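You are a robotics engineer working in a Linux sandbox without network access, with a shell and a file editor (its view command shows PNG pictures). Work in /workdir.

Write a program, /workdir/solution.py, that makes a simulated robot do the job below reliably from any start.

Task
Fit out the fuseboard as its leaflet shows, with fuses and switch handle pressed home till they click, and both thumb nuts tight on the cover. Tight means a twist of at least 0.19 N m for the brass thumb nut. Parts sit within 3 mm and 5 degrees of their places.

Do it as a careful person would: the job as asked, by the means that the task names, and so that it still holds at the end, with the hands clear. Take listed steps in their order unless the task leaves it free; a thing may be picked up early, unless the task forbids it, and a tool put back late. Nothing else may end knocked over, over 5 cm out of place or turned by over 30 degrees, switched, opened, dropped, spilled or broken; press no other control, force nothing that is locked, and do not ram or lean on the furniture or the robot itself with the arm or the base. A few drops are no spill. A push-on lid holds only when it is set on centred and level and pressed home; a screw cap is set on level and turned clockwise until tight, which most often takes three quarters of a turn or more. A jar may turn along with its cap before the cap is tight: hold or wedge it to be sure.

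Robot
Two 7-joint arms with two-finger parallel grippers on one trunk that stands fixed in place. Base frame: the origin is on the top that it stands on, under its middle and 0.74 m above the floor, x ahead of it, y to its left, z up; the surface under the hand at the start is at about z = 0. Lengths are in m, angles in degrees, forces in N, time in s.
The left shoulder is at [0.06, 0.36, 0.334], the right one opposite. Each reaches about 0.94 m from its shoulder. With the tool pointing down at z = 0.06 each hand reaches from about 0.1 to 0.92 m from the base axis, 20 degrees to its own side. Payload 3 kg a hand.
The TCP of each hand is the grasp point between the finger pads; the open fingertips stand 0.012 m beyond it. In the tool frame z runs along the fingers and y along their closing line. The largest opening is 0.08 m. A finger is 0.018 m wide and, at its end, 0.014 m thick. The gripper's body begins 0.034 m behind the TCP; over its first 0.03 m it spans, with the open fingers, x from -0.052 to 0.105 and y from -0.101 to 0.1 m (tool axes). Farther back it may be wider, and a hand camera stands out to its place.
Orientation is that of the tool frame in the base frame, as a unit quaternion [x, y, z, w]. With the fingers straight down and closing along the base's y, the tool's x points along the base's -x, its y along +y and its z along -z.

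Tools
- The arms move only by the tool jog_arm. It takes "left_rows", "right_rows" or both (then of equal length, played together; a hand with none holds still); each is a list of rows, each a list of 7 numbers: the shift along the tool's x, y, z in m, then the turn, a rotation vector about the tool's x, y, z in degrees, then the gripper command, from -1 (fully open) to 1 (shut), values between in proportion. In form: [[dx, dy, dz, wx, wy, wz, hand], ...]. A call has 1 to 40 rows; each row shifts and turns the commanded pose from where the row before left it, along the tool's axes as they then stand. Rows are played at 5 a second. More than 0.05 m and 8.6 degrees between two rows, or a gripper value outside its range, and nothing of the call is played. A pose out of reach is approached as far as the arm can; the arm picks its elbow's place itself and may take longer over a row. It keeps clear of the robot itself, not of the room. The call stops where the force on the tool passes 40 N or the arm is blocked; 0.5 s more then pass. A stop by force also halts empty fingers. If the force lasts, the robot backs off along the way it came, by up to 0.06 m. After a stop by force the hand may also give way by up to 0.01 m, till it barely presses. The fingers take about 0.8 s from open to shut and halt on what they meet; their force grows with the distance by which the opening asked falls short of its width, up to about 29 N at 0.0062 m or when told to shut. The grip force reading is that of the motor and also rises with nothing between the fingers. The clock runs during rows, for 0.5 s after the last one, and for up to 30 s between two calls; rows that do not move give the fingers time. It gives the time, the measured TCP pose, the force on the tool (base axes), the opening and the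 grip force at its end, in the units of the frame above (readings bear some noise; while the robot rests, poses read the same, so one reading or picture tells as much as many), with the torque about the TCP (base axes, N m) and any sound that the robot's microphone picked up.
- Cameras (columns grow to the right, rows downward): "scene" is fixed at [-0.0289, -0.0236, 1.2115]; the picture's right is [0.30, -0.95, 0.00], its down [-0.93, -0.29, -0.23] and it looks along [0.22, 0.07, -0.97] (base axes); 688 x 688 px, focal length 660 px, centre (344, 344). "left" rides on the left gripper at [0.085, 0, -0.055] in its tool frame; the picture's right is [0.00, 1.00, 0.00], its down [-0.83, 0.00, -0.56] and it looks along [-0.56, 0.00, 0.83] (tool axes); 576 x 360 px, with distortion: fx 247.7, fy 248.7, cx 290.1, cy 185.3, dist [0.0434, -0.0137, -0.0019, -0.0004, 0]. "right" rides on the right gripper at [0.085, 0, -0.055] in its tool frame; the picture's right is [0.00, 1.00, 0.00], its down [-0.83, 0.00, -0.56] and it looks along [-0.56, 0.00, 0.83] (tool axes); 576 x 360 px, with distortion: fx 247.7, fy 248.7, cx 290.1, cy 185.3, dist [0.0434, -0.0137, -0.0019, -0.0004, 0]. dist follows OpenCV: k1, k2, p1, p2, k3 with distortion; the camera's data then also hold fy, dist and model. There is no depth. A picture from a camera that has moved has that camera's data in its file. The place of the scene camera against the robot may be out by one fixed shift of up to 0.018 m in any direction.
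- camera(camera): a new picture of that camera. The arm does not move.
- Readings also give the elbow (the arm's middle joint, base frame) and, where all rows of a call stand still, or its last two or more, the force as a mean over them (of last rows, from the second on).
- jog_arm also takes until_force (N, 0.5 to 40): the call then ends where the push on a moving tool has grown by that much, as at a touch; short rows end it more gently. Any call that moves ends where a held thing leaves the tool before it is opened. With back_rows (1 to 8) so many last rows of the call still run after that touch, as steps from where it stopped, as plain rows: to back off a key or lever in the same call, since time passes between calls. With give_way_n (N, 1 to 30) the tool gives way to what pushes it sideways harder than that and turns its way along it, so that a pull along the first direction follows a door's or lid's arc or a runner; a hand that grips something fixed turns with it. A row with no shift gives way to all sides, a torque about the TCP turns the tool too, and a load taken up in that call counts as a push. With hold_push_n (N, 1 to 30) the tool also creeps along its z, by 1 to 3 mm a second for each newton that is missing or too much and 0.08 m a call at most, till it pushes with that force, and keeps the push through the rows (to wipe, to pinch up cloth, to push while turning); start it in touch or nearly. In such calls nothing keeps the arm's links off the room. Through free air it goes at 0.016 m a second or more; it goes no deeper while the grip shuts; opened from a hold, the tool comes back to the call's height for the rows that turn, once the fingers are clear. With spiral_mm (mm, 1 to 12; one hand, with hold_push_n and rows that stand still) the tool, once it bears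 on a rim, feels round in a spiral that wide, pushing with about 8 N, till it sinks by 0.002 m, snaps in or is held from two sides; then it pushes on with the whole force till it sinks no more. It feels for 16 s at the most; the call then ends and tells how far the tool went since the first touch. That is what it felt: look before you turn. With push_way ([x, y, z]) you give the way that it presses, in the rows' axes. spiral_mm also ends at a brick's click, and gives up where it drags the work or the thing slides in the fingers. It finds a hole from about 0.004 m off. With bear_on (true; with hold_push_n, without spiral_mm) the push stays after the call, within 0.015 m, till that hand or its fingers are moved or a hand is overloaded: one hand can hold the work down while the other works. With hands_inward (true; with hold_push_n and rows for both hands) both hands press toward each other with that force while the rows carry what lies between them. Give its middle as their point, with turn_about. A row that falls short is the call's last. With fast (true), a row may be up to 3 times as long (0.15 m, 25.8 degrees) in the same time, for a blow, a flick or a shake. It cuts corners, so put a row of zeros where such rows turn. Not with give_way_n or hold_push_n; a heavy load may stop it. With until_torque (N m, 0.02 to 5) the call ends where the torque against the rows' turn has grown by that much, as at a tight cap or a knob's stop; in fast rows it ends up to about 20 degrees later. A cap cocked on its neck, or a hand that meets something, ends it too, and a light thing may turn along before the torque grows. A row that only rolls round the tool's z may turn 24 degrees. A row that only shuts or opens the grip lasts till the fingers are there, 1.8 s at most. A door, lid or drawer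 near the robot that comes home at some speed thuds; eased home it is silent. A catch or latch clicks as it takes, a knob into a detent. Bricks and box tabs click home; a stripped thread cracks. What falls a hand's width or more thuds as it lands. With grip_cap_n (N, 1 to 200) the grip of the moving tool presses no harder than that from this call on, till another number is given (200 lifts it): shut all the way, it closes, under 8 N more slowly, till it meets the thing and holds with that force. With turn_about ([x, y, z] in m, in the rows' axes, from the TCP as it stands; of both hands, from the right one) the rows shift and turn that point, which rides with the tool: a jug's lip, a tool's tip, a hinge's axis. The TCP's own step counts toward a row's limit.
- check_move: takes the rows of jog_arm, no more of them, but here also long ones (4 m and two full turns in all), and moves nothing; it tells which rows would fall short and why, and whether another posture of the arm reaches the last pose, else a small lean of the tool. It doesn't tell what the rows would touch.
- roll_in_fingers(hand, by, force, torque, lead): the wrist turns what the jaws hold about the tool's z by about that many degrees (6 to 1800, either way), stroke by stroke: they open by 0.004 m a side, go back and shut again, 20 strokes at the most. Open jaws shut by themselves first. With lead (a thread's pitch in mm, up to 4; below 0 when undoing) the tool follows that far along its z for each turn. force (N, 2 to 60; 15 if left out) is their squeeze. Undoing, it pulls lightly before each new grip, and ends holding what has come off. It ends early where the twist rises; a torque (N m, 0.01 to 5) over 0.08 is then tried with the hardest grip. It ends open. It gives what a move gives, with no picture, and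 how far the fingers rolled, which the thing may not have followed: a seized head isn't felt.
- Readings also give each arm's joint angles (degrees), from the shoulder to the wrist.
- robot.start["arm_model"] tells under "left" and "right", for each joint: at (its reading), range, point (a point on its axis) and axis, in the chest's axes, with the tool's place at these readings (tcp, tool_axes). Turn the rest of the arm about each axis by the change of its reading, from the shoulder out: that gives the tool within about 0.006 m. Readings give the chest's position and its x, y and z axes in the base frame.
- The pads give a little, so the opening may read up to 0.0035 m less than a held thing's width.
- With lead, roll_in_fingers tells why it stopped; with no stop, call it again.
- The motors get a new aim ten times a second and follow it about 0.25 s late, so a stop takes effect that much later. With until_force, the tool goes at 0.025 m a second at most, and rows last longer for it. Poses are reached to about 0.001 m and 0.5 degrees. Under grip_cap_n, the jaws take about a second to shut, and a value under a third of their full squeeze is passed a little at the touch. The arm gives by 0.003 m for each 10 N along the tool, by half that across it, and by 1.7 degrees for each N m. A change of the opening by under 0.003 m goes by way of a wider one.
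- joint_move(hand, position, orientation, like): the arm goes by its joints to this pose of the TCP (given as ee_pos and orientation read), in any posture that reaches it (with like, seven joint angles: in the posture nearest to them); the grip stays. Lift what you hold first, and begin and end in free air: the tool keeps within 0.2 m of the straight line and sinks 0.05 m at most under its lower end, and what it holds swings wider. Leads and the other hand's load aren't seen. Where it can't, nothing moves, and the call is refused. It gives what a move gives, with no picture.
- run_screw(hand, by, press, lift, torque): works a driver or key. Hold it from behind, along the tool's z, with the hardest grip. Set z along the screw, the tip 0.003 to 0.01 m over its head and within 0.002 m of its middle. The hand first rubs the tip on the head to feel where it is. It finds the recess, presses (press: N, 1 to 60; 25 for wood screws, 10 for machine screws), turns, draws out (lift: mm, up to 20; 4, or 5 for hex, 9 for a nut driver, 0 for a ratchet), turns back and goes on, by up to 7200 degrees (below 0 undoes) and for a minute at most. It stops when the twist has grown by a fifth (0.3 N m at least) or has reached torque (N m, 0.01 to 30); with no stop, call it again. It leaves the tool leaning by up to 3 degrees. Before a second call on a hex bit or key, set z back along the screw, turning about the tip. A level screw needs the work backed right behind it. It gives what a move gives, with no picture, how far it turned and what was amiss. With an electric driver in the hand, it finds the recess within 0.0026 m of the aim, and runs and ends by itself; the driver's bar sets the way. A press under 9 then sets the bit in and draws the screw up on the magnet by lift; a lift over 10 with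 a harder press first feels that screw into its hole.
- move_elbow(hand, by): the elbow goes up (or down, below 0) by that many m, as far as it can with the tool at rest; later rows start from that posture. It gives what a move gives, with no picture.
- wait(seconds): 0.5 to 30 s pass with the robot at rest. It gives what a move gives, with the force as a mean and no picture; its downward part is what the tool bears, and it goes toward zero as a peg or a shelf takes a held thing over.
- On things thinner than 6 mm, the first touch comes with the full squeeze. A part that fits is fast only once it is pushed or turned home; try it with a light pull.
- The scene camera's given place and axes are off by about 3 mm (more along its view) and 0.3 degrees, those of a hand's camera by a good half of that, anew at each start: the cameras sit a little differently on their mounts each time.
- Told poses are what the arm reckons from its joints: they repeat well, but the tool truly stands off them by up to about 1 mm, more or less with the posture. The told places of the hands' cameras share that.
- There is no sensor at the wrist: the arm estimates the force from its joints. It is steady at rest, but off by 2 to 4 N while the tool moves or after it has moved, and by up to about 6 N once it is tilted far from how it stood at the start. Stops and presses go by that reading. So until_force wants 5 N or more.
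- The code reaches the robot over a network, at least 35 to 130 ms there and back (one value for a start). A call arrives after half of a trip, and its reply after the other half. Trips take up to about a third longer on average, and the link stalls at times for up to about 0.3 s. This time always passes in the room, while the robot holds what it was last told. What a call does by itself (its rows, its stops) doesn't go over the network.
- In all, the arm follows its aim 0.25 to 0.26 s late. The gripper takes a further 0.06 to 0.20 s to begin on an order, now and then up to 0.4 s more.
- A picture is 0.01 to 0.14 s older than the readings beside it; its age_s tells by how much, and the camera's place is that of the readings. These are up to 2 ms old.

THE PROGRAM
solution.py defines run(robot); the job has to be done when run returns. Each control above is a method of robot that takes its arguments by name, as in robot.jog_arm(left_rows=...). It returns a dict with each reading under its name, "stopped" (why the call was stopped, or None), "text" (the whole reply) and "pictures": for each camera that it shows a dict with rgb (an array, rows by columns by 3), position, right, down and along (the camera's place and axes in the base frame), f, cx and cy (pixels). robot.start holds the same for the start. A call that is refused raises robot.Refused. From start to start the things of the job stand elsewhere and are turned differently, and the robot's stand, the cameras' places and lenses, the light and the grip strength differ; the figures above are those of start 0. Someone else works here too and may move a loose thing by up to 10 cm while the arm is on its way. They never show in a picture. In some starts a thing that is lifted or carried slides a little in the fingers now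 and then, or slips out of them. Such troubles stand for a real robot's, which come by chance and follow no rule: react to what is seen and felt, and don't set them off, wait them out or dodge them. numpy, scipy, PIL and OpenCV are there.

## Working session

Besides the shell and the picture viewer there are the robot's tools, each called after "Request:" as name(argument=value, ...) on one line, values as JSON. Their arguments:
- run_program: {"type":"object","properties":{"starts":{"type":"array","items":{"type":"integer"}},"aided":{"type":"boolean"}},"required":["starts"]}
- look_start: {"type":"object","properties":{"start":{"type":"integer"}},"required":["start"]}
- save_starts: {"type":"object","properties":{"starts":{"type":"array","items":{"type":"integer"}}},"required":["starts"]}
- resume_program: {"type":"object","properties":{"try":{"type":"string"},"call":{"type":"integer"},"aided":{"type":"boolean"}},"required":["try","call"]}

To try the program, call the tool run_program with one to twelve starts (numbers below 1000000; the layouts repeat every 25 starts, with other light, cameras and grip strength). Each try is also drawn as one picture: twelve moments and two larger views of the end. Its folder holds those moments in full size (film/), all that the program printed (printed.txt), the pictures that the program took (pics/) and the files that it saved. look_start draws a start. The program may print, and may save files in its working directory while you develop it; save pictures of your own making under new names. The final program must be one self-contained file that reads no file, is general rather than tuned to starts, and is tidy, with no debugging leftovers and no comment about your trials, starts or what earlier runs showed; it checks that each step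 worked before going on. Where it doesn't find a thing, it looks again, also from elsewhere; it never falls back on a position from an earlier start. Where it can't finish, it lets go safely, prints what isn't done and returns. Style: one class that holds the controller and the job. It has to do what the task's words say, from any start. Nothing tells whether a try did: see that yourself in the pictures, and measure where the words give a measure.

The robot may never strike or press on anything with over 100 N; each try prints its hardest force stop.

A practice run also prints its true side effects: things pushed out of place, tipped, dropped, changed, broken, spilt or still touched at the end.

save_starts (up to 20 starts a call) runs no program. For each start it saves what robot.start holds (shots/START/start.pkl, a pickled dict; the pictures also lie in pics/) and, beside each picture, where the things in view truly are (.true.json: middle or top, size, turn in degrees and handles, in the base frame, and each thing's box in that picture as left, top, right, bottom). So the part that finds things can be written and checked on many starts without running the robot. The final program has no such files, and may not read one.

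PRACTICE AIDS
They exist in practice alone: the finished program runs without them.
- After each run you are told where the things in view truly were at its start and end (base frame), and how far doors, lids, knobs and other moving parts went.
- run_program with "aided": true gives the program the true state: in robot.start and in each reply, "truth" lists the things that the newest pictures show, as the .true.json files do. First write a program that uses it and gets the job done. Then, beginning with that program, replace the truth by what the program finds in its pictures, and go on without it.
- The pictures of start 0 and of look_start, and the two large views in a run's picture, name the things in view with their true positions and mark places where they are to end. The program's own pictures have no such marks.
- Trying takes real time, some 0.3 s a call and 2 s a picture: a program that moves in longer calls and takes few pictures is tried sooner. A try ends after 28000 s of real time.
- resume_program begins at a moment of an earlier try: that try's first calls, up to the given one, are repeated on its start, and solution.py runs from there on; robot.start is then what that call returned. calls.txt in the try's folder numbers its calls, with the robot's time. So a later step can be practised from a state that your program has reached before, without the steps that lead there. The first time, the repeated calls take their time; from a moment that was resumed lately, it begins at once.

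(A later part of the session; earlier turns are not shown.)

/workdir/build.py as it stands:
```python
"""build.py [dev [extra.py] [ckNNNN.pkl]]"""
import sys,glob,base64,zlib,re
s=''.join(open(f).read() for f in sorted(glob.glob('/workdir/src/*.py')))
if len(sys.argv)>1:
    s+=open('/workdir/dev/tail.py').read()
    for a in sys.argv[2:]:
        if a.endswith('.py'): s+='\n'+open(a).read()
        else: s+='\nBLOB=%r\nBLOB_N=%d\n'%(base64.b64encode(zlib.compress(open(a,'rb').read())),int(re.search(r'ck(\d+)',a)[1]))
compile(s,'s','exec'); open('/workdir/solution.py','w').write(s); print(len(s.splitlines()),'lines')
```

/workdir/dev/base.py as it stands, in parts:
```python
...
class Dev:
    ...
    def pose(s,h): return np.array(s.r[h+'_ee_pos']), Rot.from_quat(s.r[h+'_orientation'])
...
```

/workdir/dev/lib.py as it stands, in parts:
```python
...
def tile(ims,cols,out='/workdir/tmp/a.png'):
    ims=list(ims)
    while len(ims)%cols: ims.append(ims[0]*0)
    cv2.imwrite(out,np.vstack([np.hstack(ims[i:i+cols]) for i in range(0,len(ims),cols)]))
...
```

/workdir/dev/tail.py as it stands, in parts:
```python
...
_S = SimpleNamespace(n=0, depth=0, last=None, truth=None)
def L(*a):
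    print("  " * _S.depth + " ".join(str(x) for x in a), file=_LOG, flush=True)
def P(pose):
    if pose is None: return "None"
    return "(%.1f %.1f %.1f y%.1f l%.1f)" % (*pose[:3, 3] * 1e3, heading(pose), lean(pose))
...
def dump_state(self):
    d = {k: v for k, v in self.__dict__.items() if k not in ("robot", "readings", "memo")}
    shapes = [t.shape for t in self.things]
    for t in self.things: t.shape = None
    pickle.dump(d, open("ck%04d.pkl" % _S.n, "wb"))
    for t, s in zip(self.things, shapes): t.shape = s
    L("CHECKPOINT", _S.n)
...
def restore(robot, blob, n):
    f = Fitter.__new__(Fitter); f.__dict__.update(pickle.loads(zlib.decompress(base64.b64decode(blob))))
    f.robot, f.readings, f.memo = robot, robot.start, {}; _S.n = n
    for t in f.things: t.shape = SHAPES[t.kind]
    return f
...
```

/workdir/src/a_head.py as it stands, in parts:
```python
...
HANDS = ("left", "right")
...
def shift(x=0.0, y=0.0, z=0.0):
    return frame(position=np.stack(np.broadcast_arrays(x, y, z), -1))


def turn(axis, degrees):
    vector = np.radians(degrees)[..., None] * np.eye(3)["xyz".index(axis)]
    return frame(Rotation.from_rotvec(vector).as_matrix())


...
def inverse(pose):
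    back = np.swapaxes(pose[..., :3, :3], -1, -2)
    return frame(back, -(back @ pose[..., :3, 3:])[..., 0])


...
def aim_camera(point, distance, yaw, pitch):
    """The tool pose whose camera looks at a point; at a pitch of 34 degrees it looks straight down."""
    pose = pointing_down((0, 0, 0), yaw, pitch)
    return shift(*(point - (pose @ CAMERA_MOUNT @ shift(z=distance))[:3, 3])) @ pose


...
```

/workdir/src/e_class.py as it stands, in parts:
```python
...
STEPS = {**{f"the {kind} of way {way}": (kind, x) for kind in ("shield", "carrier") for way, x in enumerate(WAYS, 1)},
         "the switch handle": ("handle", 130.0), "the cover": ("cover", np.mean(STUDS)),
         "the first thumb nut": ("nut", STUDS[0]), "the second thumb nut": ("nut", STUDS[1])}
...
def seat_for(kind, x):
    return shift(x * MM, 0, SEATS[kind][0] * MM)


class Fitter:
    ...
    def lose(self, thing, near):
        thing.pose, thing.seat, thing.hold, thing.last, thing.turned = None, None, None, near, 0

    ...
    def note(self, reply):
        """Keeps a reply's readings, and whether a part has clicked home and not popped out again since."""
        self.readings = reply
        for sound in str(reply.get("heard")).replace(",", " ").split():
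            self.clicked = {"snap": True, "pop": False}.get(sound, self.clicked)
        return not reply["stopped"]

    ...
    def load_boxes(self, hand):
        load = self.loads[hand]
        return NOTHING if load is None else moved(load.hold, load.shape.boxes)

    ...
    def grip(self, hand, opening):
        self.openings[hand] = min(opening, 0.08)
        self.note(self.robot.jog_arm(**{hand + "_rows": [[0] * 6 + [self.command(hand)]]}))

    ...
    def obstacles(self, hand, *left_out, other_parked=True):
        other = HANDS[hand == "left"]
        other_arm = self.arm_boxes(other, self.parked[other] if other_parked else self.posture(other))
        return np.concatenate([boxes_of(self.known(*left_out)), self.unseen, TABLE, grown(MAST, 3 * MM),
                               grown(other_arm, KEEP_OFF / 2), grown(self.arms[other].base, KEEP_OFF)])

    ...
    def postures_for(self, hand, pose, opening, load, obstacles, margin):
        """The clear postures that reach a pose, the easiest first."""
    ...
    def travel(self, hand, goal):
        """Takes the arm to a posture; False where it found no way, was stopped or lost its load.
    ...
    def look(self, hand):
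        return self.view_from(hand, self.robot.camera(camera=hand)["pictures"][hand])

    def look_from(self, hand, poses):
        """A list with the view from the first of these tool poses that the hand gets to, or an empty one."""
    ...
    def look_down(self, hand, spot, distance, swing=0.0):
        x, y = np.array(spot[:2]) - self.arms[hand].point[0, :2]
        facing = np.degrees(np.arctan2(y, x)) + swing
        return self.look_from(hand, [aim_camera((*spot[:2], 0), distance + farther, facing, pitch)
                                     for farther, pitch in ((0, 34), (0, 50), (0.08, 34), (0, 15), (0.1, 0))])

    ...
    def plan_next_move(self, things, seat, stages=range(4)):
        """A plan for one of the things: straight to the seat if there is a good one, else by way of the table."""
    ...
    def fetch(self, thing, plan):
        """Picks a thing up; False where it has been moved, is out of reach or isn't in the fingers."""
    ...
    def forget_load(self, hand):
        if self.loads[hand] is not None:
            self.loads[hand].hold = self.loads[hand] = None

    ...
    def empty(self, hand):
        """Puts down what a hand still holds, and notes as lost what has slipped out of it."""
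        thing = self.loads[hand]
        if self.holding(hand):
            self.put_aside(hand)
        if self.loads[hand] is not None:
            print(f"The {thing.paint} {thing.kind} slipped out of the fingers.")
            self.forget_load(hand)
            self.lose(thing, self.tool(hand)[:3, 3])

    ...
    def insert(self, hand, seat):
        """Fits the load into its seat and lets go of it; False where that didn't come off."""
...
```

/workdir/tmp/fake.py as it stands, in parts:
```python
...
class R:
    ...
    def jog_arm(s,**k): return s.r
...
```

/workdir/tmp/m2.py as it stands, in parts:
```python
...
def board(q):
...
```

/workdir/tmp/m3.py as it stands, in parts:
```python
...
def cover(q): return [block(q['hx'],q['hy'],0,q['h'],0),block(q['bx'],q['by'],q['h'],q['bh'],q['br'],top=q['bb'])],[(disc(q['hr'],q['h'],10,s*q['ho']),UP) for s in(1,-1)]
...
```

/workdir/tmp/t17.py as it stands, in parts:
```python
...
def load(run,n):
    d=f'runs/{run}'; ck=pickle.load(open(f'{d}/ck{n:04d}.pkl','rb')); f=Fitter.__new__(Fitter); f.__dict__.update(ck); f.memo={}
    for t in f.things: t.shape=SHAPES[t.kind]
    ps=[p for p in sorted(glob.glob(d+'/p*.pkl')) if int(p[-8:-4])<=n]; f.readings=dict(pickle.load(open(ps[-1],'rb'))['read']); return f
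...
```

View /workdir/runs/035_start76/film/06_582s.png

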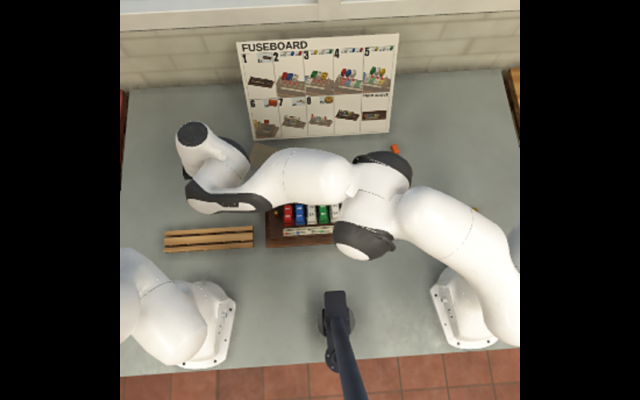

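```bash
cd /workdir; cat > tmp/t20.py <<'E'
import cv2,numpy as np,glob,sys,json
run=sys.argv[1]; ims=[]
for n in sys.argv[2:]:
    f=glob.glob(f'runs/{run}/pics/{int(n):03d}_*.png')[0]; im=cv2.imread(f)[::-1,::-1].copy()
    j=json.load(open(f[:-3]+'json'))
    cv2.putText(im,f.split('/')[-1][:-4]+' %.2f %.2f %.2f'%tuple(j['position']),(5,20),0,.6,(0,255,255),2); ims.append(im)
while len(ims)%3: ims.append(ims[0]*0)
cv2.imwrite('tmp/a.png',np.vstack([np.hstack(ims[i:i+3]) for i in range(0,len(ims),3)]))
E
python tmp/t20.py 035_start76 465 467 470 475 477 485 490 492 495
```

```text
(no output)
```

View /workdir/tmp/a.png

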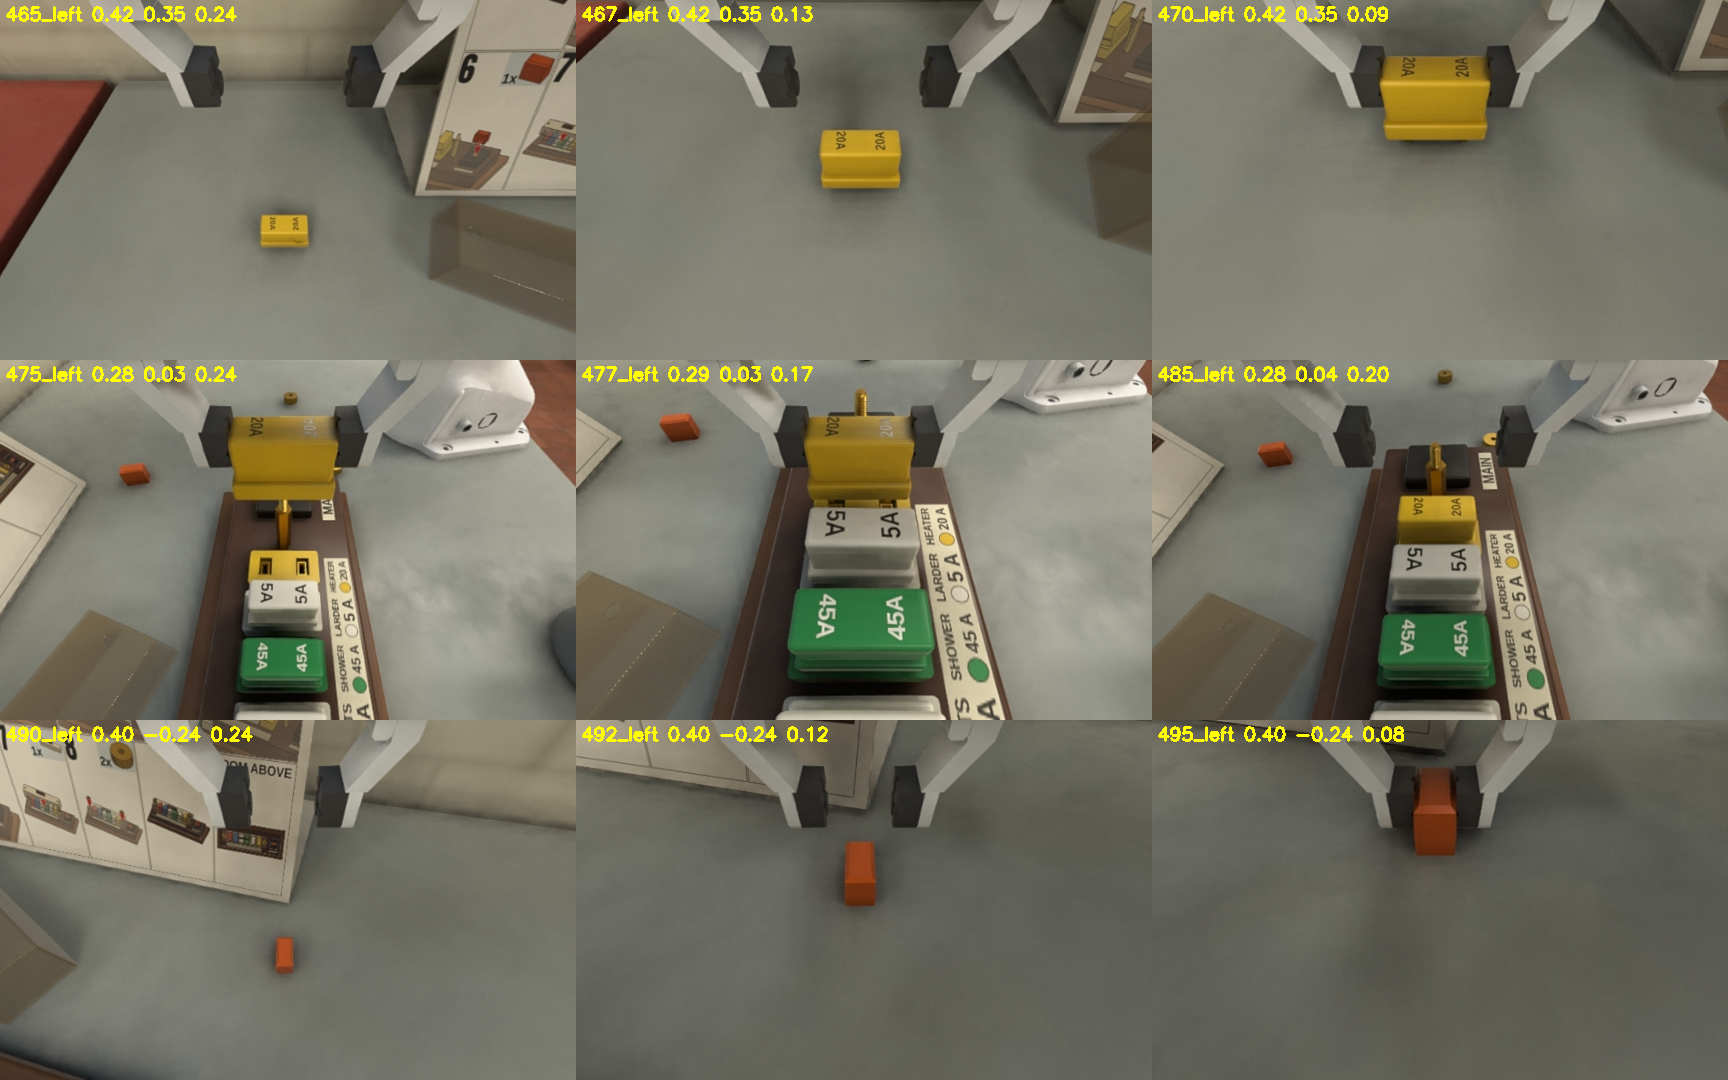

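```bash
cd /workdir; python tmp/t20.py 035_start76 509 518 520 523 531 534 541 548 550
```

```text
(no output)
```

View /workdir/tmp/a.png

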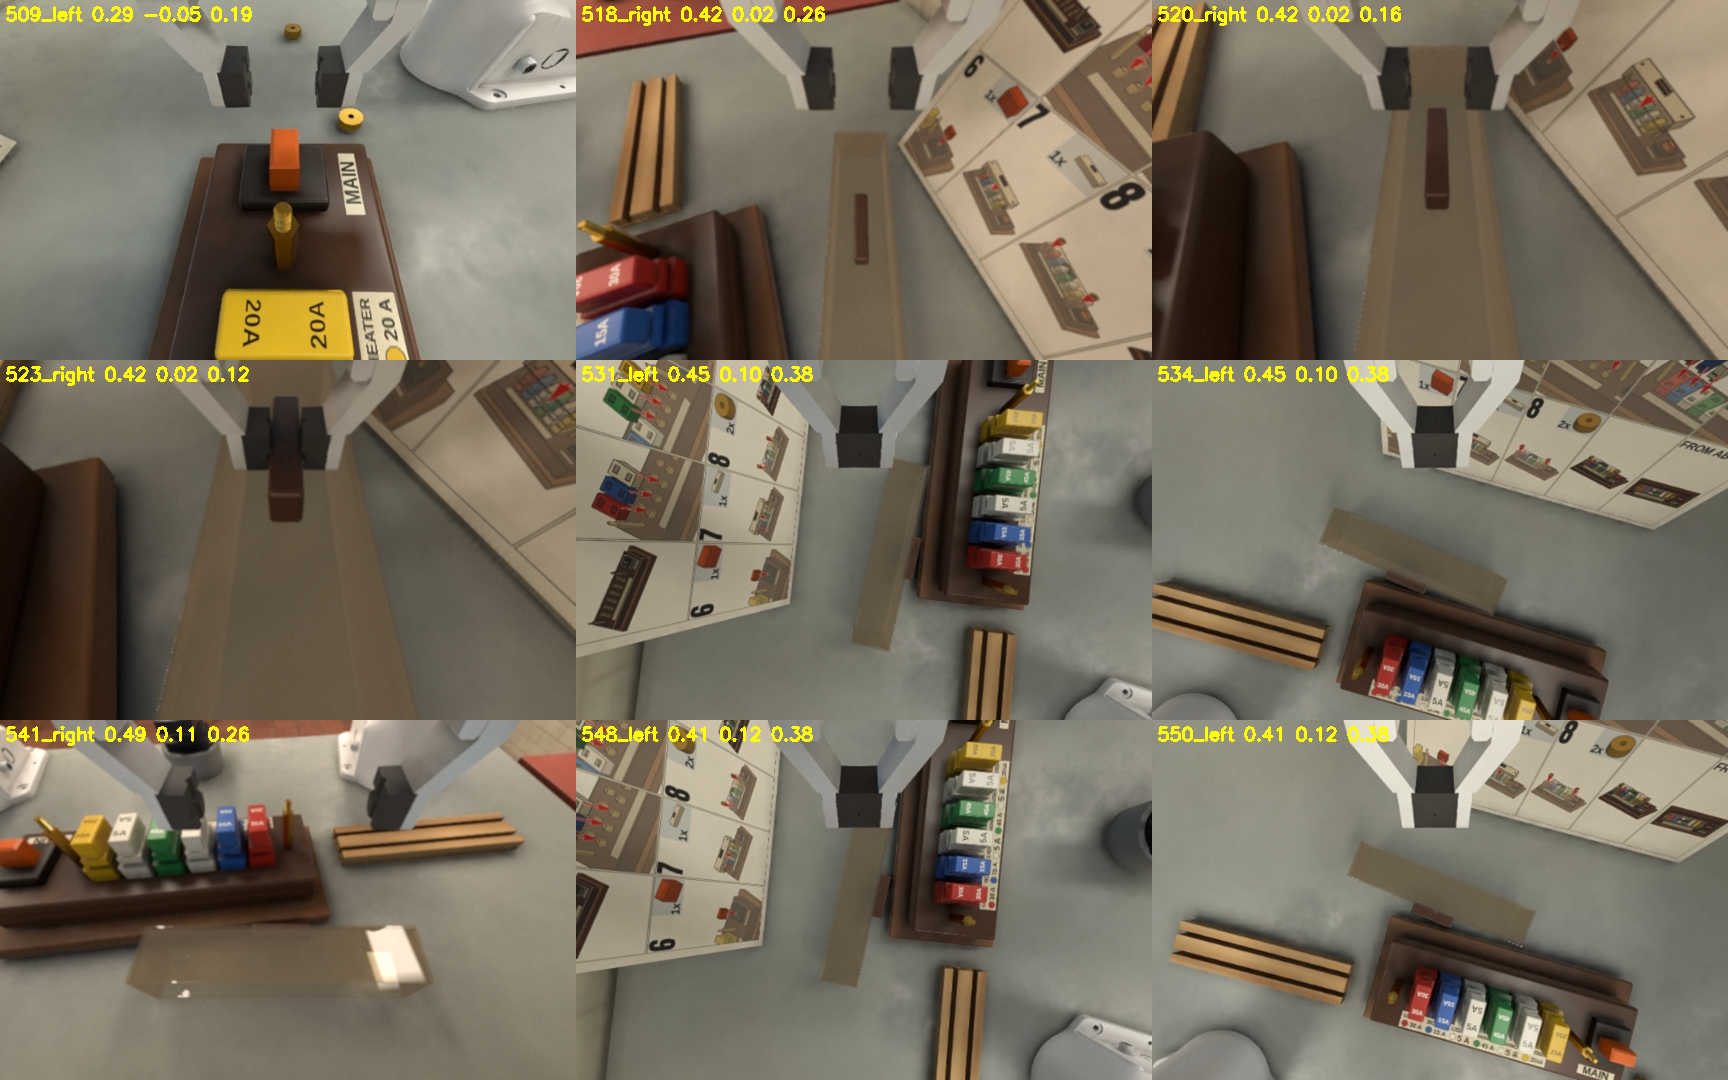

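```bash
cd /workdir; grep -H slipped runs/*/printed.txt | sed 's/runs\///; s/printed.txt:The//; s/slipped out of the fingers.//' | awk '{a[$1]=a[$1]" | "$2" "$3} END{for(k in a) print k,a[k]}' | sort; ls runs | tr '\n' ' '
```

```text
014_start0/  | yellow shield
016_start0/  | blue carrier
021_start0/  | red carrier
021_start20/  | green shield
023_start20/  | white shield | yellow shield
023_start9/  | red shield | red carrier
027_start38/  | yellow carrier
027_start42/  | green carrier | green carrier | green carrier
028_start53/  | red shield | green shield | green shield
028_start66/  | green shield | yellow shield | yellow shield
028_start69/  | green carrier | green carrier
035_start76/  | brown cover
035_start96/  | green shield
003_start4 004_start4 005_start4 006_start4 007_start13 008_start4 009_start4 010_start0 010_start1 010_start2 010_start4 010_start5 010_start6 011_start10 011_start11 011_start12 011_start13 011_start14 011_start15 011_start3 011_start7 011_start8 011_start9 012_start16 012_start17 012_start18 012_start19 012_start20 012_start21 012_start22 012_start23 012_start24 013_start0 014_start0 014_start3 015_start1 015_start3 016_start0 016_start3 016_start8 017_start3 018_start3 019_start19 020_start20 021_start0 021_start1 021_start20 022_start20 023_start0 023_start20 023_start5 023_start9 024_start20 025_start20 026_start20 027_start27 027_start29 027_start33 027_start38 027_start42 028_start51 028_start53 028_start66 028_start69 028_start71 028_start72 029_start42 030_start42 031_start42 032_start51 033_start51 034_start51 035_start57 035_start68 035_start76 035_start88 035_start96 
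```

```bash
cd /workdir; ls dev tmp | tr '\n' ' '; cat dev/sum.py; cat tmp/t8.py; cat dev/data.py; for f in dev/x_*.py; do echo "== $f"; wc -l $f; done
```

```text
dev: base.py data.py e1.py e2.py e3.py e4.py e5.py e6.py geo.py kin0.py lib.py measure.py sum.py tail.py x_arm.py x_fun.py x_like.py x_mast.py x_nut.py x_roll.py x_self.py x_tw.py x_tw2.py x_tw3.py  tmp: M.pkl a.png b.png ba.py big0.pkl big1.pkl big10.pkl big11.pkl big12.pkl big13.pkl big14.pkl big15.pkl big16.pkl big17.pkl big18.pkl big19.pkl big2.pkl big20.pkl big21.pkl big22.pkl big23.pkl big24.pkl big3.pkl big4.pkl big5.pkl big6.pkl big7.pkl big8.pkl big9.pkl c.png col.py crops.py e1.py e2.py e20.py e21.py e22.py e23.py e24.py e3.py e30.py e31.py e4.py e5.py e_old.py ed.py fail_1_16.pkl fail_1_20.pkl fail_1_28.pkl fail_1_8.pkl fake.py h.png lay.png leaf.py m0.png m1.png m1.py m2.png m2.py m3.png m3.py m4.png mm.py mont.py n.png nut_torque.py o1.py o1.txt o2.py o2.txt offL.npy ov.py pa.txt pb.txt pk.py pole.py qb.pkl qb2.pkl reach.py s.png src_bak1 src_bak2 src_bak3 src_bak4 src_bak5 src_bak6 t1.py t10.py t11.py t12.py t13.py t14.py t15.py t16.py t17.py t18.py t19.py t2.py t20.py t3.py t4.py t5.py t6.py t7.py t8.py t9.py tr.py tr2.py u1.py u2.py u3.py u4.py v.png v1.py v2.py v3.py v4.py v5.py v6.py w1.py w2.py w3.py w4.py w5.py w6.py w7.py world0.pkl world1.pkl world10.pkl world11.pkl world12.pkl world13.pkl world14.pkl world15.pkl world16.pkl world17.pkl world18.pkl world19.pkl world2.pkl world20.pkl world21.pkl world22.pkl world23.pkl world24.pkl world3.pkl world4.pkl world5.pkl world6.pkl world7.pkl world8.pkl world9.pkl """sum.py RUN [from to]: condensed log"""
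import sys,re,glob
d=glob.glob('/workdir/runs/'+sys.argv[1]+'*')[0] if '_' not in sys.argv[1] else '/workdir/runs/'+sys.argv[1]
n=t=0; lo,hi=(int(sys.argv[2]),int(sys.argv[3])) if len(sys.argv)>3 else (0,10**9); full=len(sys.argv)>4
cur=''; 
for l in open(d+'/log.txt'):
    s=l.strip(); m=re.match(r'#(\d+)(?: t(\d+))?',s)
    if m: n=int(m[1]); t=int(m[2] or t)
    if not lo<=n<=hi: continue
    if full:
        if not s.startswith(('> measure','> plan','> way_to')) and 'camera' not in s: print(s[:int(sys.argv[4])].replace('jog_a ','').replace(', ',' '))
        continue
    if s.startswith('> install'): print(cur); cur='#%d t%d %s:'%(n,t,s[10:])
    elif s.startswith('> tighten'): cur+=' TIGHTEN'
    elif s.startswith('< plan_next_move <') : m=re.search(r'plan (\w)\w+ (c\S+) pick\((\S+) (\S+) \S+ \S+ l([\d.]+)',s); cur+=' %s%.0f'%(m[1],180-float(m[5]))+'DETOUR'*('DETOUR' in s)
    elif s.startswith('> feel_for'): cur+=' sp'
    elif s.startswith('< feels_tight'): cur+=' T'+'+-'['False' in s]
    elif s.startswith('> free_nuts'): print(cur); cur='#%d t%d free_nuts:'%(n,t)
    elif s.startswith('< reach_for_nut'): cur+=' '+s.split()[2][1]+s.split(']')[0].split()[-1]
    elif s.startswith('< tighten False'): cur+=' NOTTIGHT'
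    elif s.startswith('< measure_load'): cur+=' h'+re.search(r'score (\S+)',s)[1][1:]
    elif s.startswith('< measure_board'): cur+=' b'+re.search(r'score (\S+)',s)[1][1:]
    elif s.startswith('< is_seated'): cur+=' s'+re.search(r' (-?\d\.\d\d)>',s)[1][1:]+('' if 'True' in s[:20] else ' NOTSEATED#%d'%n)
    elif s.startswith('<') and re.match(r'< \w+ (False|None)',s) and s.split()[1] not in('put_aside','search','tighten','stand_clear','find_board_again','feel_for_seat','free_nuts','survey'): cur+=' %s-FAIL#%d'%(s.split()[1],n)
    elif s.startswith(('> search','> put_aside','> find_board','> set_down')): cur+=' %s#%d'%(s.split()[1].upper(),n)
    elif s.startswith('REFUSED'): cur+='~'
    elif s.startswith('LOOKROUND'): cur+=' LOOKROUND#%d'%n
    elif s.startswith('TRAVEL'): cur+=' NOTRAVEL#%d'%n
    elif 'HEARD' in s: cur+=' <%s>'%s.split('HEARD')[1].strip()[:30]
    elif 'STOP' in s and 'uf' not in s and 'it sank' not in s and 'torque grew' not in s: cur+=' STOP#%d(%s)'%(n,s.split('STOP')[1][:40])
    elif 'LOST' in s and t>100: cur+=' LOST#%d(%s)'%(n,' '.join(s.split()[1:3])[1:])
    elif 'NEW' in s and t>100: cur+=' NEW#%d(%s)'%(n,' '.join(s.split()[1:3])[1:])
    elif s.startswith('#') and ' check ' in s: cur+=' CHECK#%d'%n
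    elif s.startswith('Traceback'): cur+=' TRACEBACK'
if not full: print(cur); print('#%d t%d'%(n,t))
# dropped poses: every kind in every rest, near its first place
import sys; sys.path.insert(0,'tmp')
from t6 import *
rng=np.random.default_rng(int(sys.argv[1]))
for trial in range(int(sys.argv[2])):
    i=int(rng.integers(25)); f=world(i); S=steps(); j=int(rng.choice([0,1,2,3,4,5,6,7,8,9,10,11,12,12,12,14,15,15]))
    for k,c,seat in S[:j]:
        t=[t for t in f.things if t.kind==k and t.paint==c and t.seat is None][0]; t.seat=seat; t.pose=f.board.pose@seat
    k,c,seat=S[j]; t=[t for t in f.things if t.kind==k and t.paint==c and t.seat is None][0]
    for _ in range(100):
        r=int(rng.integers(len(t.shape.rests))); p=shift(*(t.pose[:2,3]+rng.normal(0,.04,2)))@turn('z',rng.uniform(0,360))@t.shape.rests[r]
        if clearance(moved(p,t.shape.boxes),np.concatenate([boxes_of(f.known(t)),f.body_boxes()]))>.001: break
    t.pose=p; s='%2d %s gap %.0f'%(i,k,1e3*clearance(moved(p,t.shape.boxes),np.concatenate([boxes_of(f.known(t)),f.body_boxes()]),.1)); t0=time.time()
    for n in range(5):
        d=f.plan_next_move([t],seat)
        if d is None:
            s+=' [(%.2f,%.2f) lean %.0f FAIL]'%(*t.pose[:2,3],lean(t.pose)); pickle.dump((i,j,t.pose),open(f'tmp/fail_{sys.argv[1]}_{trial}.pkl','wb')); s+=f' fail_{sys.argv[1]}_{trial}'; break
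        for h in HANDS: f.readings[h+'_joint angles']=np.degrees(d.pick.posture if h==d.hand else f.parked[h])
        if d.direct: s+=' '+descr(d); break
        s+=' [(%.2f,%.2f) l%.0f: %s l%.0f]'%(*t.pose[:2,3],lean(t.pose),descr(d),lean(d.target)); t.pose=d.target
    else: s+=' LOOP'
    print(s,'%.0fs'%(time.time()-t0),flush=True)
import pickle,glob,json,numpy as np
def rundir(i): return sorted(glob.glob(f'/workdir/runs/01[012]_start{i}'))[0]
def shots(i,pat='*'): return [pickle.load(open(f,'rb')) for f in sorted(glob.glob(rundir(i)+f'/[0-9]*_{pat}.pkl'))]
def truth(i):
    out=[]
    L=[t for p in shots(i) for t in p['truth'] or []]+pickle.load(open(rundir(i)+'/start.pk','rb'))['truth']
    for t in L:
        if 'size' in t and not any(u['name']==t['name'] and np.linalg.norm(np.subtract(u['centre'],t['centre']))<.01 for u in out): out.append(t)
    return out
== dev/x_arm.py
30 dev/x_arm.py
== dev/x_fun.py
35 dev/x_fun.py
== dev/x_like.py
16 dev/x_like.py
== dev/x_mast.py
20 dev/x_mast.py
== dev/x_nut.py
39 dev/x_nut.py
== dev/x_roll.py
21 dev/x_roll.py
== dev/x_self.py
23 dev/x_self.py
== dev/x_tw.py
37 dev/x_tw.py
== dev/x_tw2.py
29 dev/x_tw2.py
== dev/x_tw3.py
29 dev/x_tw3.py
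```

```bash
cd /workdir; for r in 021_start0 021_start20 023_start20 023_start9 027_start38 027_start42 028_start53 028_start66 028_start69; do echo "== $r"; grep -n -B1 -i "STOP.*\(left the\|leaves\|slip\|no longer\)" runs/$r/log.txt | cut -c1-190 | sed 's/  */ /g' | grep -v '^--'; done | head -70
```

```text
== 021_start0
471- #229 t376 jog_a r 2 (425.3 0.2 56.4 y-119.9 l179.9) F [0.5, 1.3, -0.7] Tz 0.03 w40.4
472: #230 t378 jog_a r 5 (424.8 1.5 183.2 y-119.7 l179.7) F [1.5, -1.8, 1.2] Tz 0.11 w0.0 STOP stopped in row 5 (right hand): the held thing left the tool; the commanded pose is now the 
== 021_start20
378- #176 t302 jog_a r 2 (318.7 -399.4 41.5 y-174.4 l159.9) F [0.3, 1.0, -1.3] Tz 0.0 w51.6
379: #177 t304 jog_a r 6 (339.7 -396.8 186.0 y-174.2 l160.4) F [-1.5, 0.1, 0.7] Tz 0.09 w0.0 STOP stopped in row 6 (right hand): the held thing left the tool; the commanded pose is now t
== 023_start20
462- > way_to left arr(1, 4, 4) 0.03
463: #229 t392 joint l (421.3 -262.0 184.5 y106.1 l169.8) F [0.0, -0.5, 0.4] Tz -0.01 w0.0 g19 [60, 34, -1, 94, 4, 42, -18] off2 STOP stopped (left hand): the held thing left the tool
547- #271 camera left
548: #272 t454 jog_a l 2 (477.7 -183.1 39.3 y158.2 l179.9) F [1.4, -0.2, -1.4] Tz -0.14 w0.0 g17 STOP stopped in row 2 (left hand): the held thing left the tool; the commanded pose is no
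== 023_start9
155- #83 t186 jog_a r 2 (606.0 -72.9 38.0 y88.4 l179.9) F [1.6, -0.1, -0.7] Tz 0.04 w51.8 g31
156: #84 t187 jog_a r 6 (608.6 -72.2 74.4 y88.5 l179.6) F [-1.0, 0.1, 0.8] Tz -0.06 w0.0 g29 STOP stopped in row 3 (right hand): the held thing left the tool; the commanded pose is now t
542- #277 t444 jog_a r 2 (256.8 421.8 45.2 y144.2 l158.8) F [0.2, 1.8, -2.2] Tz 0.03 w26.9 g37
543: #278 t446 jog_a r 6 (312.1 439.8 179.3 y143.8 l158.8) F [-1.5, 0.2, 0.8] Tz -0.19 w0.0 g25 STOP stopped in row 6 (right hand): the held thing left the tool; the commanded pose is no
== 027_start38
862- #436 t696 jog_a r 2 (492.2 -365.3 39.5 y36.0 l147.0) F [1.3, -1.2, -3.1] Tz -0.12 w40.3 g24
863: #437 t698 jog_a r 6 (521.8 -342.4 184.6 y36.5 l147.1) F [0.0, -1.1, -0.3] Tz -0.18 w0.0 g17 STOP stopped in row 6 (right hand): the held thing left the tool; the commanded pose is n
== 027_start42
586- < measure_load <ns> hold (-35.0 -0.1 14.9 y90.1 l124.0) score -0.01 TRUE err [ 80.1 126.4 144.6] yaw 149.0 tilt 97 z [0.001, 0.049]
587: #280 t431 jog_a l 5 (402.9 -237.3 184.4 y60.1 l139.8) F [0.9, -0.8, 0.3] Tz 0.12 w0.0 g31 STOP stopped in row 1 (left hand): the held thing left the tool; the commanded pose is now 
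656- > way_to left arr(1, 4, 4) 0.03
657: #325 t504 joint l (363.3 -236.3 178.4 y156.6 l169.6) F [-0.1, -1.6, 2.2] Tz 0.27 w0.0 g26 [79, 28, -16, 106, 1, 38, 41] off96 STOP stopped (left hand): the held thing left the to
701- < measure_load <ns> hold (31.1 -0.1 31.2 y-179.1 l98.9) score 0.30 TRUE err [-2.2 -0.4 9.1] yaw 19.0 tilt 96 z [-0.002, 0.026]
702: #351 t550 jog_a l 6 uf8 (386.9 -227.3 49.0 y10.8 l179.7) F [-0.9, -2.8, 0.9] Tz 0.06 w0.0 g31 STOP stopped in row 1 (left hand): the held thing left the tool; the commanded pose is n
== 028_start53
107- #49 t128 jog_a r 2 (340.4 -446.7 42.9 y-18.9 l170.0) F [-1.8, -0.4, 0.6] Tz -0.04 w51.5 g39
108: #50 t131 jog_a r 6 (397.1 -464.1 179.8 y-18.6 l170.5) F [-0.5, 1.0, 1.9] Tz 0.02 w0.0 g19 STOP stopped in row 6 (right hand): the held thing left the tool; the commanded pose is now
313- < measure_load <ns> hold (8.3 0.1 25.6 y-89.7 l170.1) score 0.19 
314: #150 t275 jog_a l 10 uf8 (502.5 -198.8 53.1 y30.1 l166.2) F [0.2, 0.9, -0.5] Tz 0.05 w0.0 g31 STOP stopped in row 1 (left hand): the held thing left the tool; the commanded pose is n
356- > way_to left arr(4, 4, 4) 0.021
357: #173 t319 joint l (364.8 -142.9 280.8 y88.9 l179.1) F [1.1, 2.1, 0.7] Tz -0.12 w0.0 g31 [26, 11, 35, 115, -8, 56, -27] off49 STOP stopped (left hand): the held thing left the too
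== 028_start66
301- #146 t263 jog_a r 2 (394.8 -450.5 40.1 y118.1 l170.0) F [-0.8, -0.4, 0.3] Tz 0.05 w41.7 g0
302: #147 t264 jog_a r 6 (396.0 -452.2 47.0 y117.5 l169.9) F [-1.4, -1.7, 1.1] Tz 0.0 w0.0 g17 STOP stopped in row 2 (right hand): the held thing left the tool; the commanded pose is now
462- > way_to left arr(12, 4, 4) 0.03
463: #220 t365 joint l (264.3 -334.7 185.1 y-124.2 l152.0) F [-2.7, -2.2, -2.2] Tz 0.21 w0.0 g11 [75, 34, -5, 97, 42, 40, 96] off228 STOP stopped (left hand): the held thing left th
505- #245 t411 jog_a l 2 (291.8 -305.9 43.8 y-124.5 l179.9) F [-1.3, -2.3, -0.9] Tz 0.07 w51.3 g22
506: #246 t413 jog_a l 6 (291.4 -305.6 175.0 y-124.6 l179.6) F [-0.7, 0.1, -2.4] Tz 0.0 w0.0 g12 STOP stopped in row 6 (left hand): the held thing left the tool; the commanded pose is no
== 028_start69
744- > way_to right arr(2, 4, 4) 0.019
745: #362 t547 joint r (280.5 19.7 181.9 y-99.8 l179.9) F [-1.5, -0.9, 0.8] Tz -0.02 w0.0 g33 [77, -4, -17, 148, -2, 35, -19] off32 STOP stopped (right hand): the held thing left the 
782- > way_to right arr(2, 4, 4) 0.019
783: #385 t593 joint r (293.0 -3.9 180.5 y-97.5 l179.7) F [-1.9, 0.0, -0.3] Tz 0.08 w0.0 g33 [71, -6, -15, 151, -2, 34, -24] off26 STOP stopped (right hand): the held thing left the t
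```

```bash
cd /workdir; for r in 028_start66 028_start69 028_start72 028_start53 028_start51; do echo $r $(grep -B1 "^> install cover" runs/$r/log.txt | head -1) $(grep -B1 "^> install cover" runs/$r/log.txt | wc -l); grep -A3 "^> install cover" runs/$r/log.txt | cut -c1-200 | sed -n 2,3p; done; grep -n "CHECKPOINT" runs/028_start72/log.txt | tail -8; cat dev/x_tw3.py; python - <<'E'
import pickle,glob
f=sorted(glob.glob('/workdir/runs/028_start72/ck*.pkl'))[-1]; d=pickle.load(open(f,'rb')); print(list(d)); print(vars(d['things'][1]).keys())
E
```

```text
028_start66 CHECKPOINT 458 2
  > plan_next_move [<brown cover (499.3 283.3 -1.0 y128.9 l0.0) 0.53>] (-30.0 0.0 58.5 y0.0 l0.0)
  < plan_next_move <plan right c1.0 pick(499.3 283.2 65.5 y-51.1 l180.0) hold(-0.0 0.0 66.5 y-180.0 l180.0) open 22.6 to(336.8 -62.6 58.5 y92.8 l0.0)>  
028_start69 CHECKPOINT 534 2
  > plan_next_move [<brown cover (509.4 279.0 -0.0 y18.9 l0.0) 0.42>] (-30.0 0.0 58.5 y0.0 l0.0)
  < plan_next_move <plan right c1.0 pick(509.4 278.9 66.5 y-161.1 l180.0) hold(-0.0 0.0 66.5 y180.0 l180.0) open 22.6 to(333.9 -68.8 58.5 y90.2 l0.0)>  
028_start72 CHECKPOINT 471 2
  > plan_next_move [<brown cover (400.3 126.7 0.1 y89.5 l0.0) 0.48>] (-30.0 0.0 58.5 y0.0 l0.0)
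  < plan_next_move <plan left c1.2 pick(400.3 126.7 66.6 y89.5 l180.0) hold(-0.0 0.0 66.5 y-0.0 l180.0) open 22.6 to(281.4 -231.6 58.5 y101.5 l0.0)>  
028_start53 CHECKPOINT 464 2
  > plan_next_move [<brown cover (378.3 329.1 0.4 y91.5 l0.0) 0.46>] (-30.0 0.0 58.5 y0.0 l0.0)
  < plan_next_move <plan right c1.2 pick(378.3 329.1 66.9 y-88.5 l180.0) hold(-0.0 -0.0 66.5 y-180.0 l180.0) open 22.6 to(294.9 18.5 58.5 y67.0 l0.0)>  
028_start51 CHECKPOINT 457 2
  > plan_next_move [<brown cover (448.8 96.9 -0.0 y68.6 l0.0) 0.00>] (-30.0 0.0 58.5 y0.0 l0.0)
  < plan_next_move <plan right c0.9 pick(448.8 96.9 66.5 y-111.4 l180.0) hold(0.0 -0.0 66.5 y-180.0 l180.0) open 22.6 to(284.6 30.1 58.5 y90.0 l0.0)>  
804:CHECKPOINT 396
856:CHECKPOINT 421
948:CHECKPOINT 471
955:CHECKPOINT 471
1003:CHECKPOINT 494
1053:CHECKPOINT 519
1104:CHECKPOINT 558
1152:CHECKPOINT 581
def experiment(robot):
    global L
    f = restore(robot, BLOB, BLOB_N); R = robot._r; f.robot = R; LL = L; L = lambda *a: None
    f.aims = {h: f.tool(h) for h in HANDS}; f.openings["right"] = NUT_OPENING
    nut = [t for t in f.things if t.kind == "nut" and t.seat is not None][0]
    def centre(hand, rot):
        f.roll(hand, NUT_OPENING, frame(rot), 0); f.glide(hand, frame(rot, (*f.aims[hand][:2, 3], 0.1545)))
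        b = f.measure_board(f.look(hand)); f.move_board(b)
        m = frame(rot, (*(b @ nut.seat)[:2, 3], NUT_GRIP)); f.glide(hand, m, step=0.01); return m
    def peak(hand, m, start, name, cap=32):
        f.glide(hand, frame(f.aims[hand][:3, :3], m[:3, 3]), grip_cap_n=cap); out = []
        for th in (0.15, 0.17, 0.19, 0.21, 0.23, 0.25, 0.28):
            f.roll(hand, NUT_OPENING, m, start); f.openings[hand] = 0.0
            rows = [[0] * 5 + [s, 1] for s in (0, 6, 6, 6, 6, 6, 6)]
            f.jog(hand, rows, f.aims[hand] @ turn("z", 36.0), until_torque=th); out.append("+" if f.readings["stopped"] else "-")
            F, g, w = f.readings[hand + "_wrist_force"], f.readings[hand + "_finger_force"], f.width(hand)
        f.roll(hand, NUT_OPENING, m, start); LL(hand, name, "".join(out), F, g, w, (m[:2, 3] * 1e3).round(1))
    hand = "right"; rot = pointing_down((0, 0, 0), -60.0)[:3, :3]; m = centre(hand, rot)
    for k in range(12):
        f.roll(hand, NUT_OPENING, m, -108); f.roll(hand, 0.0, m, 108)
    for start in (-108, -20, 60): peak(hand, centre(hand, rot), start, "roll %d" % start)
    for dz in (-2.5, 2.5): peak(hand, raised(centre(hand, rot), dz * MM), -108, "dz %g" % dz)
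    peak(hand, centre(hand, rot), -108, "nocap", 200)
    for dx in (-4, 4): peak(hand, frame(rot, (centre(hand, rot) @ turn("z", -90.0) @ shift(dx * MM))[:3, 3]), -108, "dx %g" % dx)
    m = centre(hand, rot); f.glide(hand, raised(m, 0.06)); f.park("right")
    real = Fitter.descent
    Fitter.descent = lambda s, h, *a: real(s, h, *a) if h == "left" else None
    hand, way, swing = f.reach_for_nut(nut); LL(hand, swing); f.glide(hand, way.low); rot = way.pose[:3, :3]
    for start in (-swing, 0): peak(hand, centre(hand, rot), start, "roll %d" % start)
['clicked', 'arms', 'mounts', 'aims', 'openings', 'loads', 'parked', 'things', 'to_do', 'colours', 'unseen', 'table', 'failed', 'least_board_match', 'board', 'cover']
dict_keys(['kind', 'paint', 'shape', 'pose', 'seat', 'hold', 'surface', 'last', 'score'])
```

```bash
cd /workdir; cat > dev/x_drop.py <<'E'
def prepared(robot):
    f = restore(robot, BLOB, BLOB_N); f.failures = dict.fromkeys(HANDS, 0)
    for t in f.things: t.turned = 0
    f.aims = {h: f.tool(h) for h in HANDS}
    return f
def drop(f, rng, across=None):
    seat = seat_for(*STEPS["the cover"]); c = f.cover
    plan = f.plan_next_move([c], seat); hand = plan.hand
    if not f.fetch(c, plan): L("own slip"); f.empty(hand); return
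    for _ in range(50):
        a = rng.uniform(-0.03, 0.13) if across is None else across
        at = f.board.pose @ shift(rng.uniform(-0.15, 0.1), a, 0.14) @ turn("z", rng.normal(0, 20) + 180 * rng.integers(2))
        way = f.board.pose[:3, 1] * -rng.choice([0.0, 0.02, 0.04])
        tool = shift(*-way * 3) @ at @ inverse(c.hold)
        ps = f.postures_for(hand, tool, 0.02, f.load_boxes(hand), f.obstacles(hand), 0.008)
        if ps and f.travel(hand, ps[0]): break
    L("DROP at", P(inverse(f.board.pose) @ at), "speed", np.linalg.norm(way) * 5)
    d = (tool[:3, :3].T @ way).round(4).tolist()
    f.note(f.robot.jog_arm(**{hand + "_rows": [d + [0, 0, 0, g] for g in (1, 0.3, 0.3, 0.3)]}))
    f.aims[hand] = f.tool(hand); f.openings[hand] = 0.028
    f.forget_load(hand); f.lose(c, f.tool(hand)[:3, 3])
    return hand
def experiment(robot):
    f = prepared(robot); rng = np.random.default_rng(int(time.time() * 1000) % 2 ** 31)
    hand = drop(f, rng); last = f.cover.last; dump_state(f)
    f.look(hand); f.grip(hand, 0.0)
    for swing in (-50, 50): f.look_down(hand, last, 0.38, swing)
    for yaw in (0, 90, 180, 270):
        f.look_from(hand, [aim_camera((*last[:2], 0.04), 0.33, yaw + a, 0) for a in (0, 25, -25)])
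    print([t for t in _S.truth or [] if "cover" in t["name"]])
E
python build.py dev dev/x_drop.py runs/028_start72/ck0471.pkl; grep -n "" runs/028_start72/calls.txt | sed -n 468,474p; sed -n 944,960p runs/028_start72/log.txt | cut -c1-150
```

```text
1987 lines
468:468 717.6 s jog_arm
469:469 719.0 s jog_arm
470:470 719.1 s camera
471:471 720.4 s jog_arm
472:472 735.7 s jog_arm
473:473 738.8 s joint_move
474:474 738.9 s check_move
    < is_seated True  <orange handle (249.5 -74.8 70.5 y-78.5 l0.0) 0.88>
    #471 t720 jog_a l 3  (248.0 -72.3 186.0 y101.4 l179.7) F [0.6, 1.8, 0.3] Tz 0.11 w27.4 g0
  < insert True  
< install <orange handle (249.5 -74.8 70.5 y-78.5 l0.0) 0.88> 4.8s 
CHECKPOINT 471
> free_nuts
  > plan_next_move [<brass nut (264.4 -635.3 0.3 y0.0 l0.0) 0.88>] (80.0 0.0 114.3 y0.0 l0.0)
  < plan_next_move <plan right c2.2 pick(263.7 -634.1 18.7 y120.0 l170.0) hold(-4.6 -0.0 17.9 y119.6 l170.0) open 35.8 to(259.5 -123.8 114.3 y101.5 l0
  > plan_next_move [<brass nut (469.7 -198.4 0.7 y-0.3 l0.0) 0.76>] (80.0 0.0 114.3 y0.0 l0.0)
  < plan_next_move <plan left c0.9 pick(469.7 -198.4 17.2 y119.7 l180.0) hold(-0.0 0.0 16.5 y120.0 l180.0) open 35.8 to(259.5 -123.8 114.3 y-48.5 l0.0
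< free_nuts None 14.0s 
CHECKPOINT 471
> install cover -30
  > plan_next_move [<brown cover (400.3 126.7 0.1 y89.5 l0.0) 0.48>] (-30.0 0.0 58.5 y0.0 l0.0)
  < plan_next_move <plan left c1.2 pick(400.3 126.7 66.6 y89.5 l180.0) hold(-0.0 0.0 66.5 y-0.0 l180.0) open 22.6 to(281.4 -231.6 58.5 y101.5 l0.0)>  
  > fetch <brown cover (400.3 126.7 0.1 y89.5 l0.0) 0.48> <plan left c1.2 pick(400.3 126.7 66.6 y89.5 l180.0) hold(-0.0 0.0 66.5 y-0.0 l180.0) open 22
    #472 t736 jog_a l 1  (248.0 -72.5 185.8 y101.4 l179.7) F [0.5, 1.4, 1.2] Tz 0.12 w22.3 g0
```

Request:
resume_program(try="028_start72", call=471, aided=true)

```text
start 72: the program ran to its end; ended at 761 s after 30 calls; force stops 0; side effects: sr fuse cover is still touched; picture: runs/036_start72/film.png
truly, at the start (base frame, m): spare fuseboard middle [0.275, -0.203, 0.06], turned 101.0 degrees; red fuse shield middle [0.172, -0.465, 0.008], turned -168.0 degrees; blue fuse shield middle [0.392, -0.656, 0.008], turned -95.0 degrees; white fuse shield middle [0.277, -0.541, 0.008], turned 176.0 degrees; green fuse shield middle [0.322, -0.444, 0.008], turned 161.0 degrees; white fuse shield middle [0.503, -0.431, 0.008], turned 68.0 degrees; yellow fuse shield middle [0.489, -0.293, 0.008], turned -74.0 degrees; clear fuse cover middle [0.402, 0.127, 0.033], turned -90.0 degrees; red fuse carrier middle [0.078, 0.072, 0.02], turned 152.0 degrees; blue fuse carrier middle [0.527, 0.152, 0.02], turned -23.0 degrees; white fuse carrier middle [0.169, 0.229, 0.02], turned 85.0 degrees; green fuse carrier middle [0.196, 0.034, 0.02], turned 165.0 degrees; white fuse carrier middle [0.443, -0.037, 0.02], turned 87.0 degrees; yellow fuse carrier middle [0.254, 0.347, 0.02], turned 1.0 degrees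; main switch handle middle [0.53, -0.15, 0.012], turned 98.0 degrees; brass thumb nut middle [0.469, -0.199, 0.007], turned 102.0 degrees
truly, at the end (base frame, m): spare fuseboard middle [0.275, -0.202, 0.06], turned 101.0 degrees; red fuse shield middle [0.296, -0.31, 0.066], turned 101.0 degrees; blue fuse shield middle [0.291, -0.278, 0.066], turned -78.0 degrees; white fuse shield middle [0.271, -0.185, 0.066], turned -79.0 degrees; green fuse shield middle [0.278, -0.216, 0.066], turned -79.0 degrees; white fuse shield middle [0.284, -0.247, 0.066], turned -78.0 degrees; yellow fuse shield middle [0.266, -0.153, 0.066], turned -78.0 degrees; clear fuse cover middle [0.203, -0.37, 0.031], turned 96.0 degrees; red fuse carrier middle [0.297, -0.31, 0.083], turned 101.0 degrees; blue fuse carrier middle [0.475, -0.074, 0.02], turned -53.0 degrees; white fuse carrier middle [0.271, -0.185, 0.083], turned -78.0 degrees; green fuse carrier middle [0.277, -0.216, 0.083], turned 102.0 degrees; white fuse carrier middle [0.284, -0.248, 0.083], turned 101.0 degrees; yellow fuse carrier middle [0.265, -0.153, 0.083], turned 101.0 degrees; brass thumb nut middle [0.469, -0.199, 0.007], turned 102.0 degrees; brass thumb nut middle [0.264, -0.635, 0.007], turned -85.0 degrees
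[{'name': 'clear fuse cover', 'centre': [0.203, -0.37, 0.031], 'size': [0.244, 0.061, 0.065], 'yaw': 96.0, 'tilt': 150, 'foot_top_z': [-0.013, 0.076]}]
calls 497 clock 760.4 cpu 2
```

```bash
cd /workdir; cat > tmp/t21.py <<'E'
import sys; sys.path.insert(0,'dev')
from lib import *
def shots_of(run):
    d=f'runs/{run}'; n0=int(sorted(glob.glob(d+'/ck*.pkl'))[-1][-8:-4])
    return [int(p[-8:-4]) for p in sorted(glob.glob(d+'/p*.pkl')) if int(p[-8:-4])>n0]
if __name__=='__main__':
    ims=[]
    for run in sys.argv[1:]:
        ns=shots_of(run); print(run,ns,[l.strip() for l in open(f'runs/{run}/log.txt') if 'DROP' in l],open(f'runs/{run}/printed.txt').read()[:170])
        for n in [ns[1],ns[3],ns[4]]:
            ims.append(pickle.load(open(f'runs/{run}/p{n:04d}.pkl','rb'))['rgb'][::-1,::-1,::-1])
    tile(ims,3)
E
python tmp/t21.py 036_start72
```

```text
036_start72 [489, 493, 495, 497] ['DROP at (-138.0 43.9 140.0 y-167.5 l0.0) speed 0.0'] [{'name': 'clear fuse cover', 'centre': [0.203, -0.37, 0.031], 'size': [0.244, 0.061, 0.065], 'yaw': 96.0, 'tilt': 150, 'foot_top_z': [-0.013, 0.076]}]
calls 497 clock 76Traceback (most recent call last):
  File "/workdir/tmp/t21.py", line 10, in <module>
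    for n in [ns[1],ns[3],ns[4]]:
                          ~~^^^
IndexError: list index out of range
```

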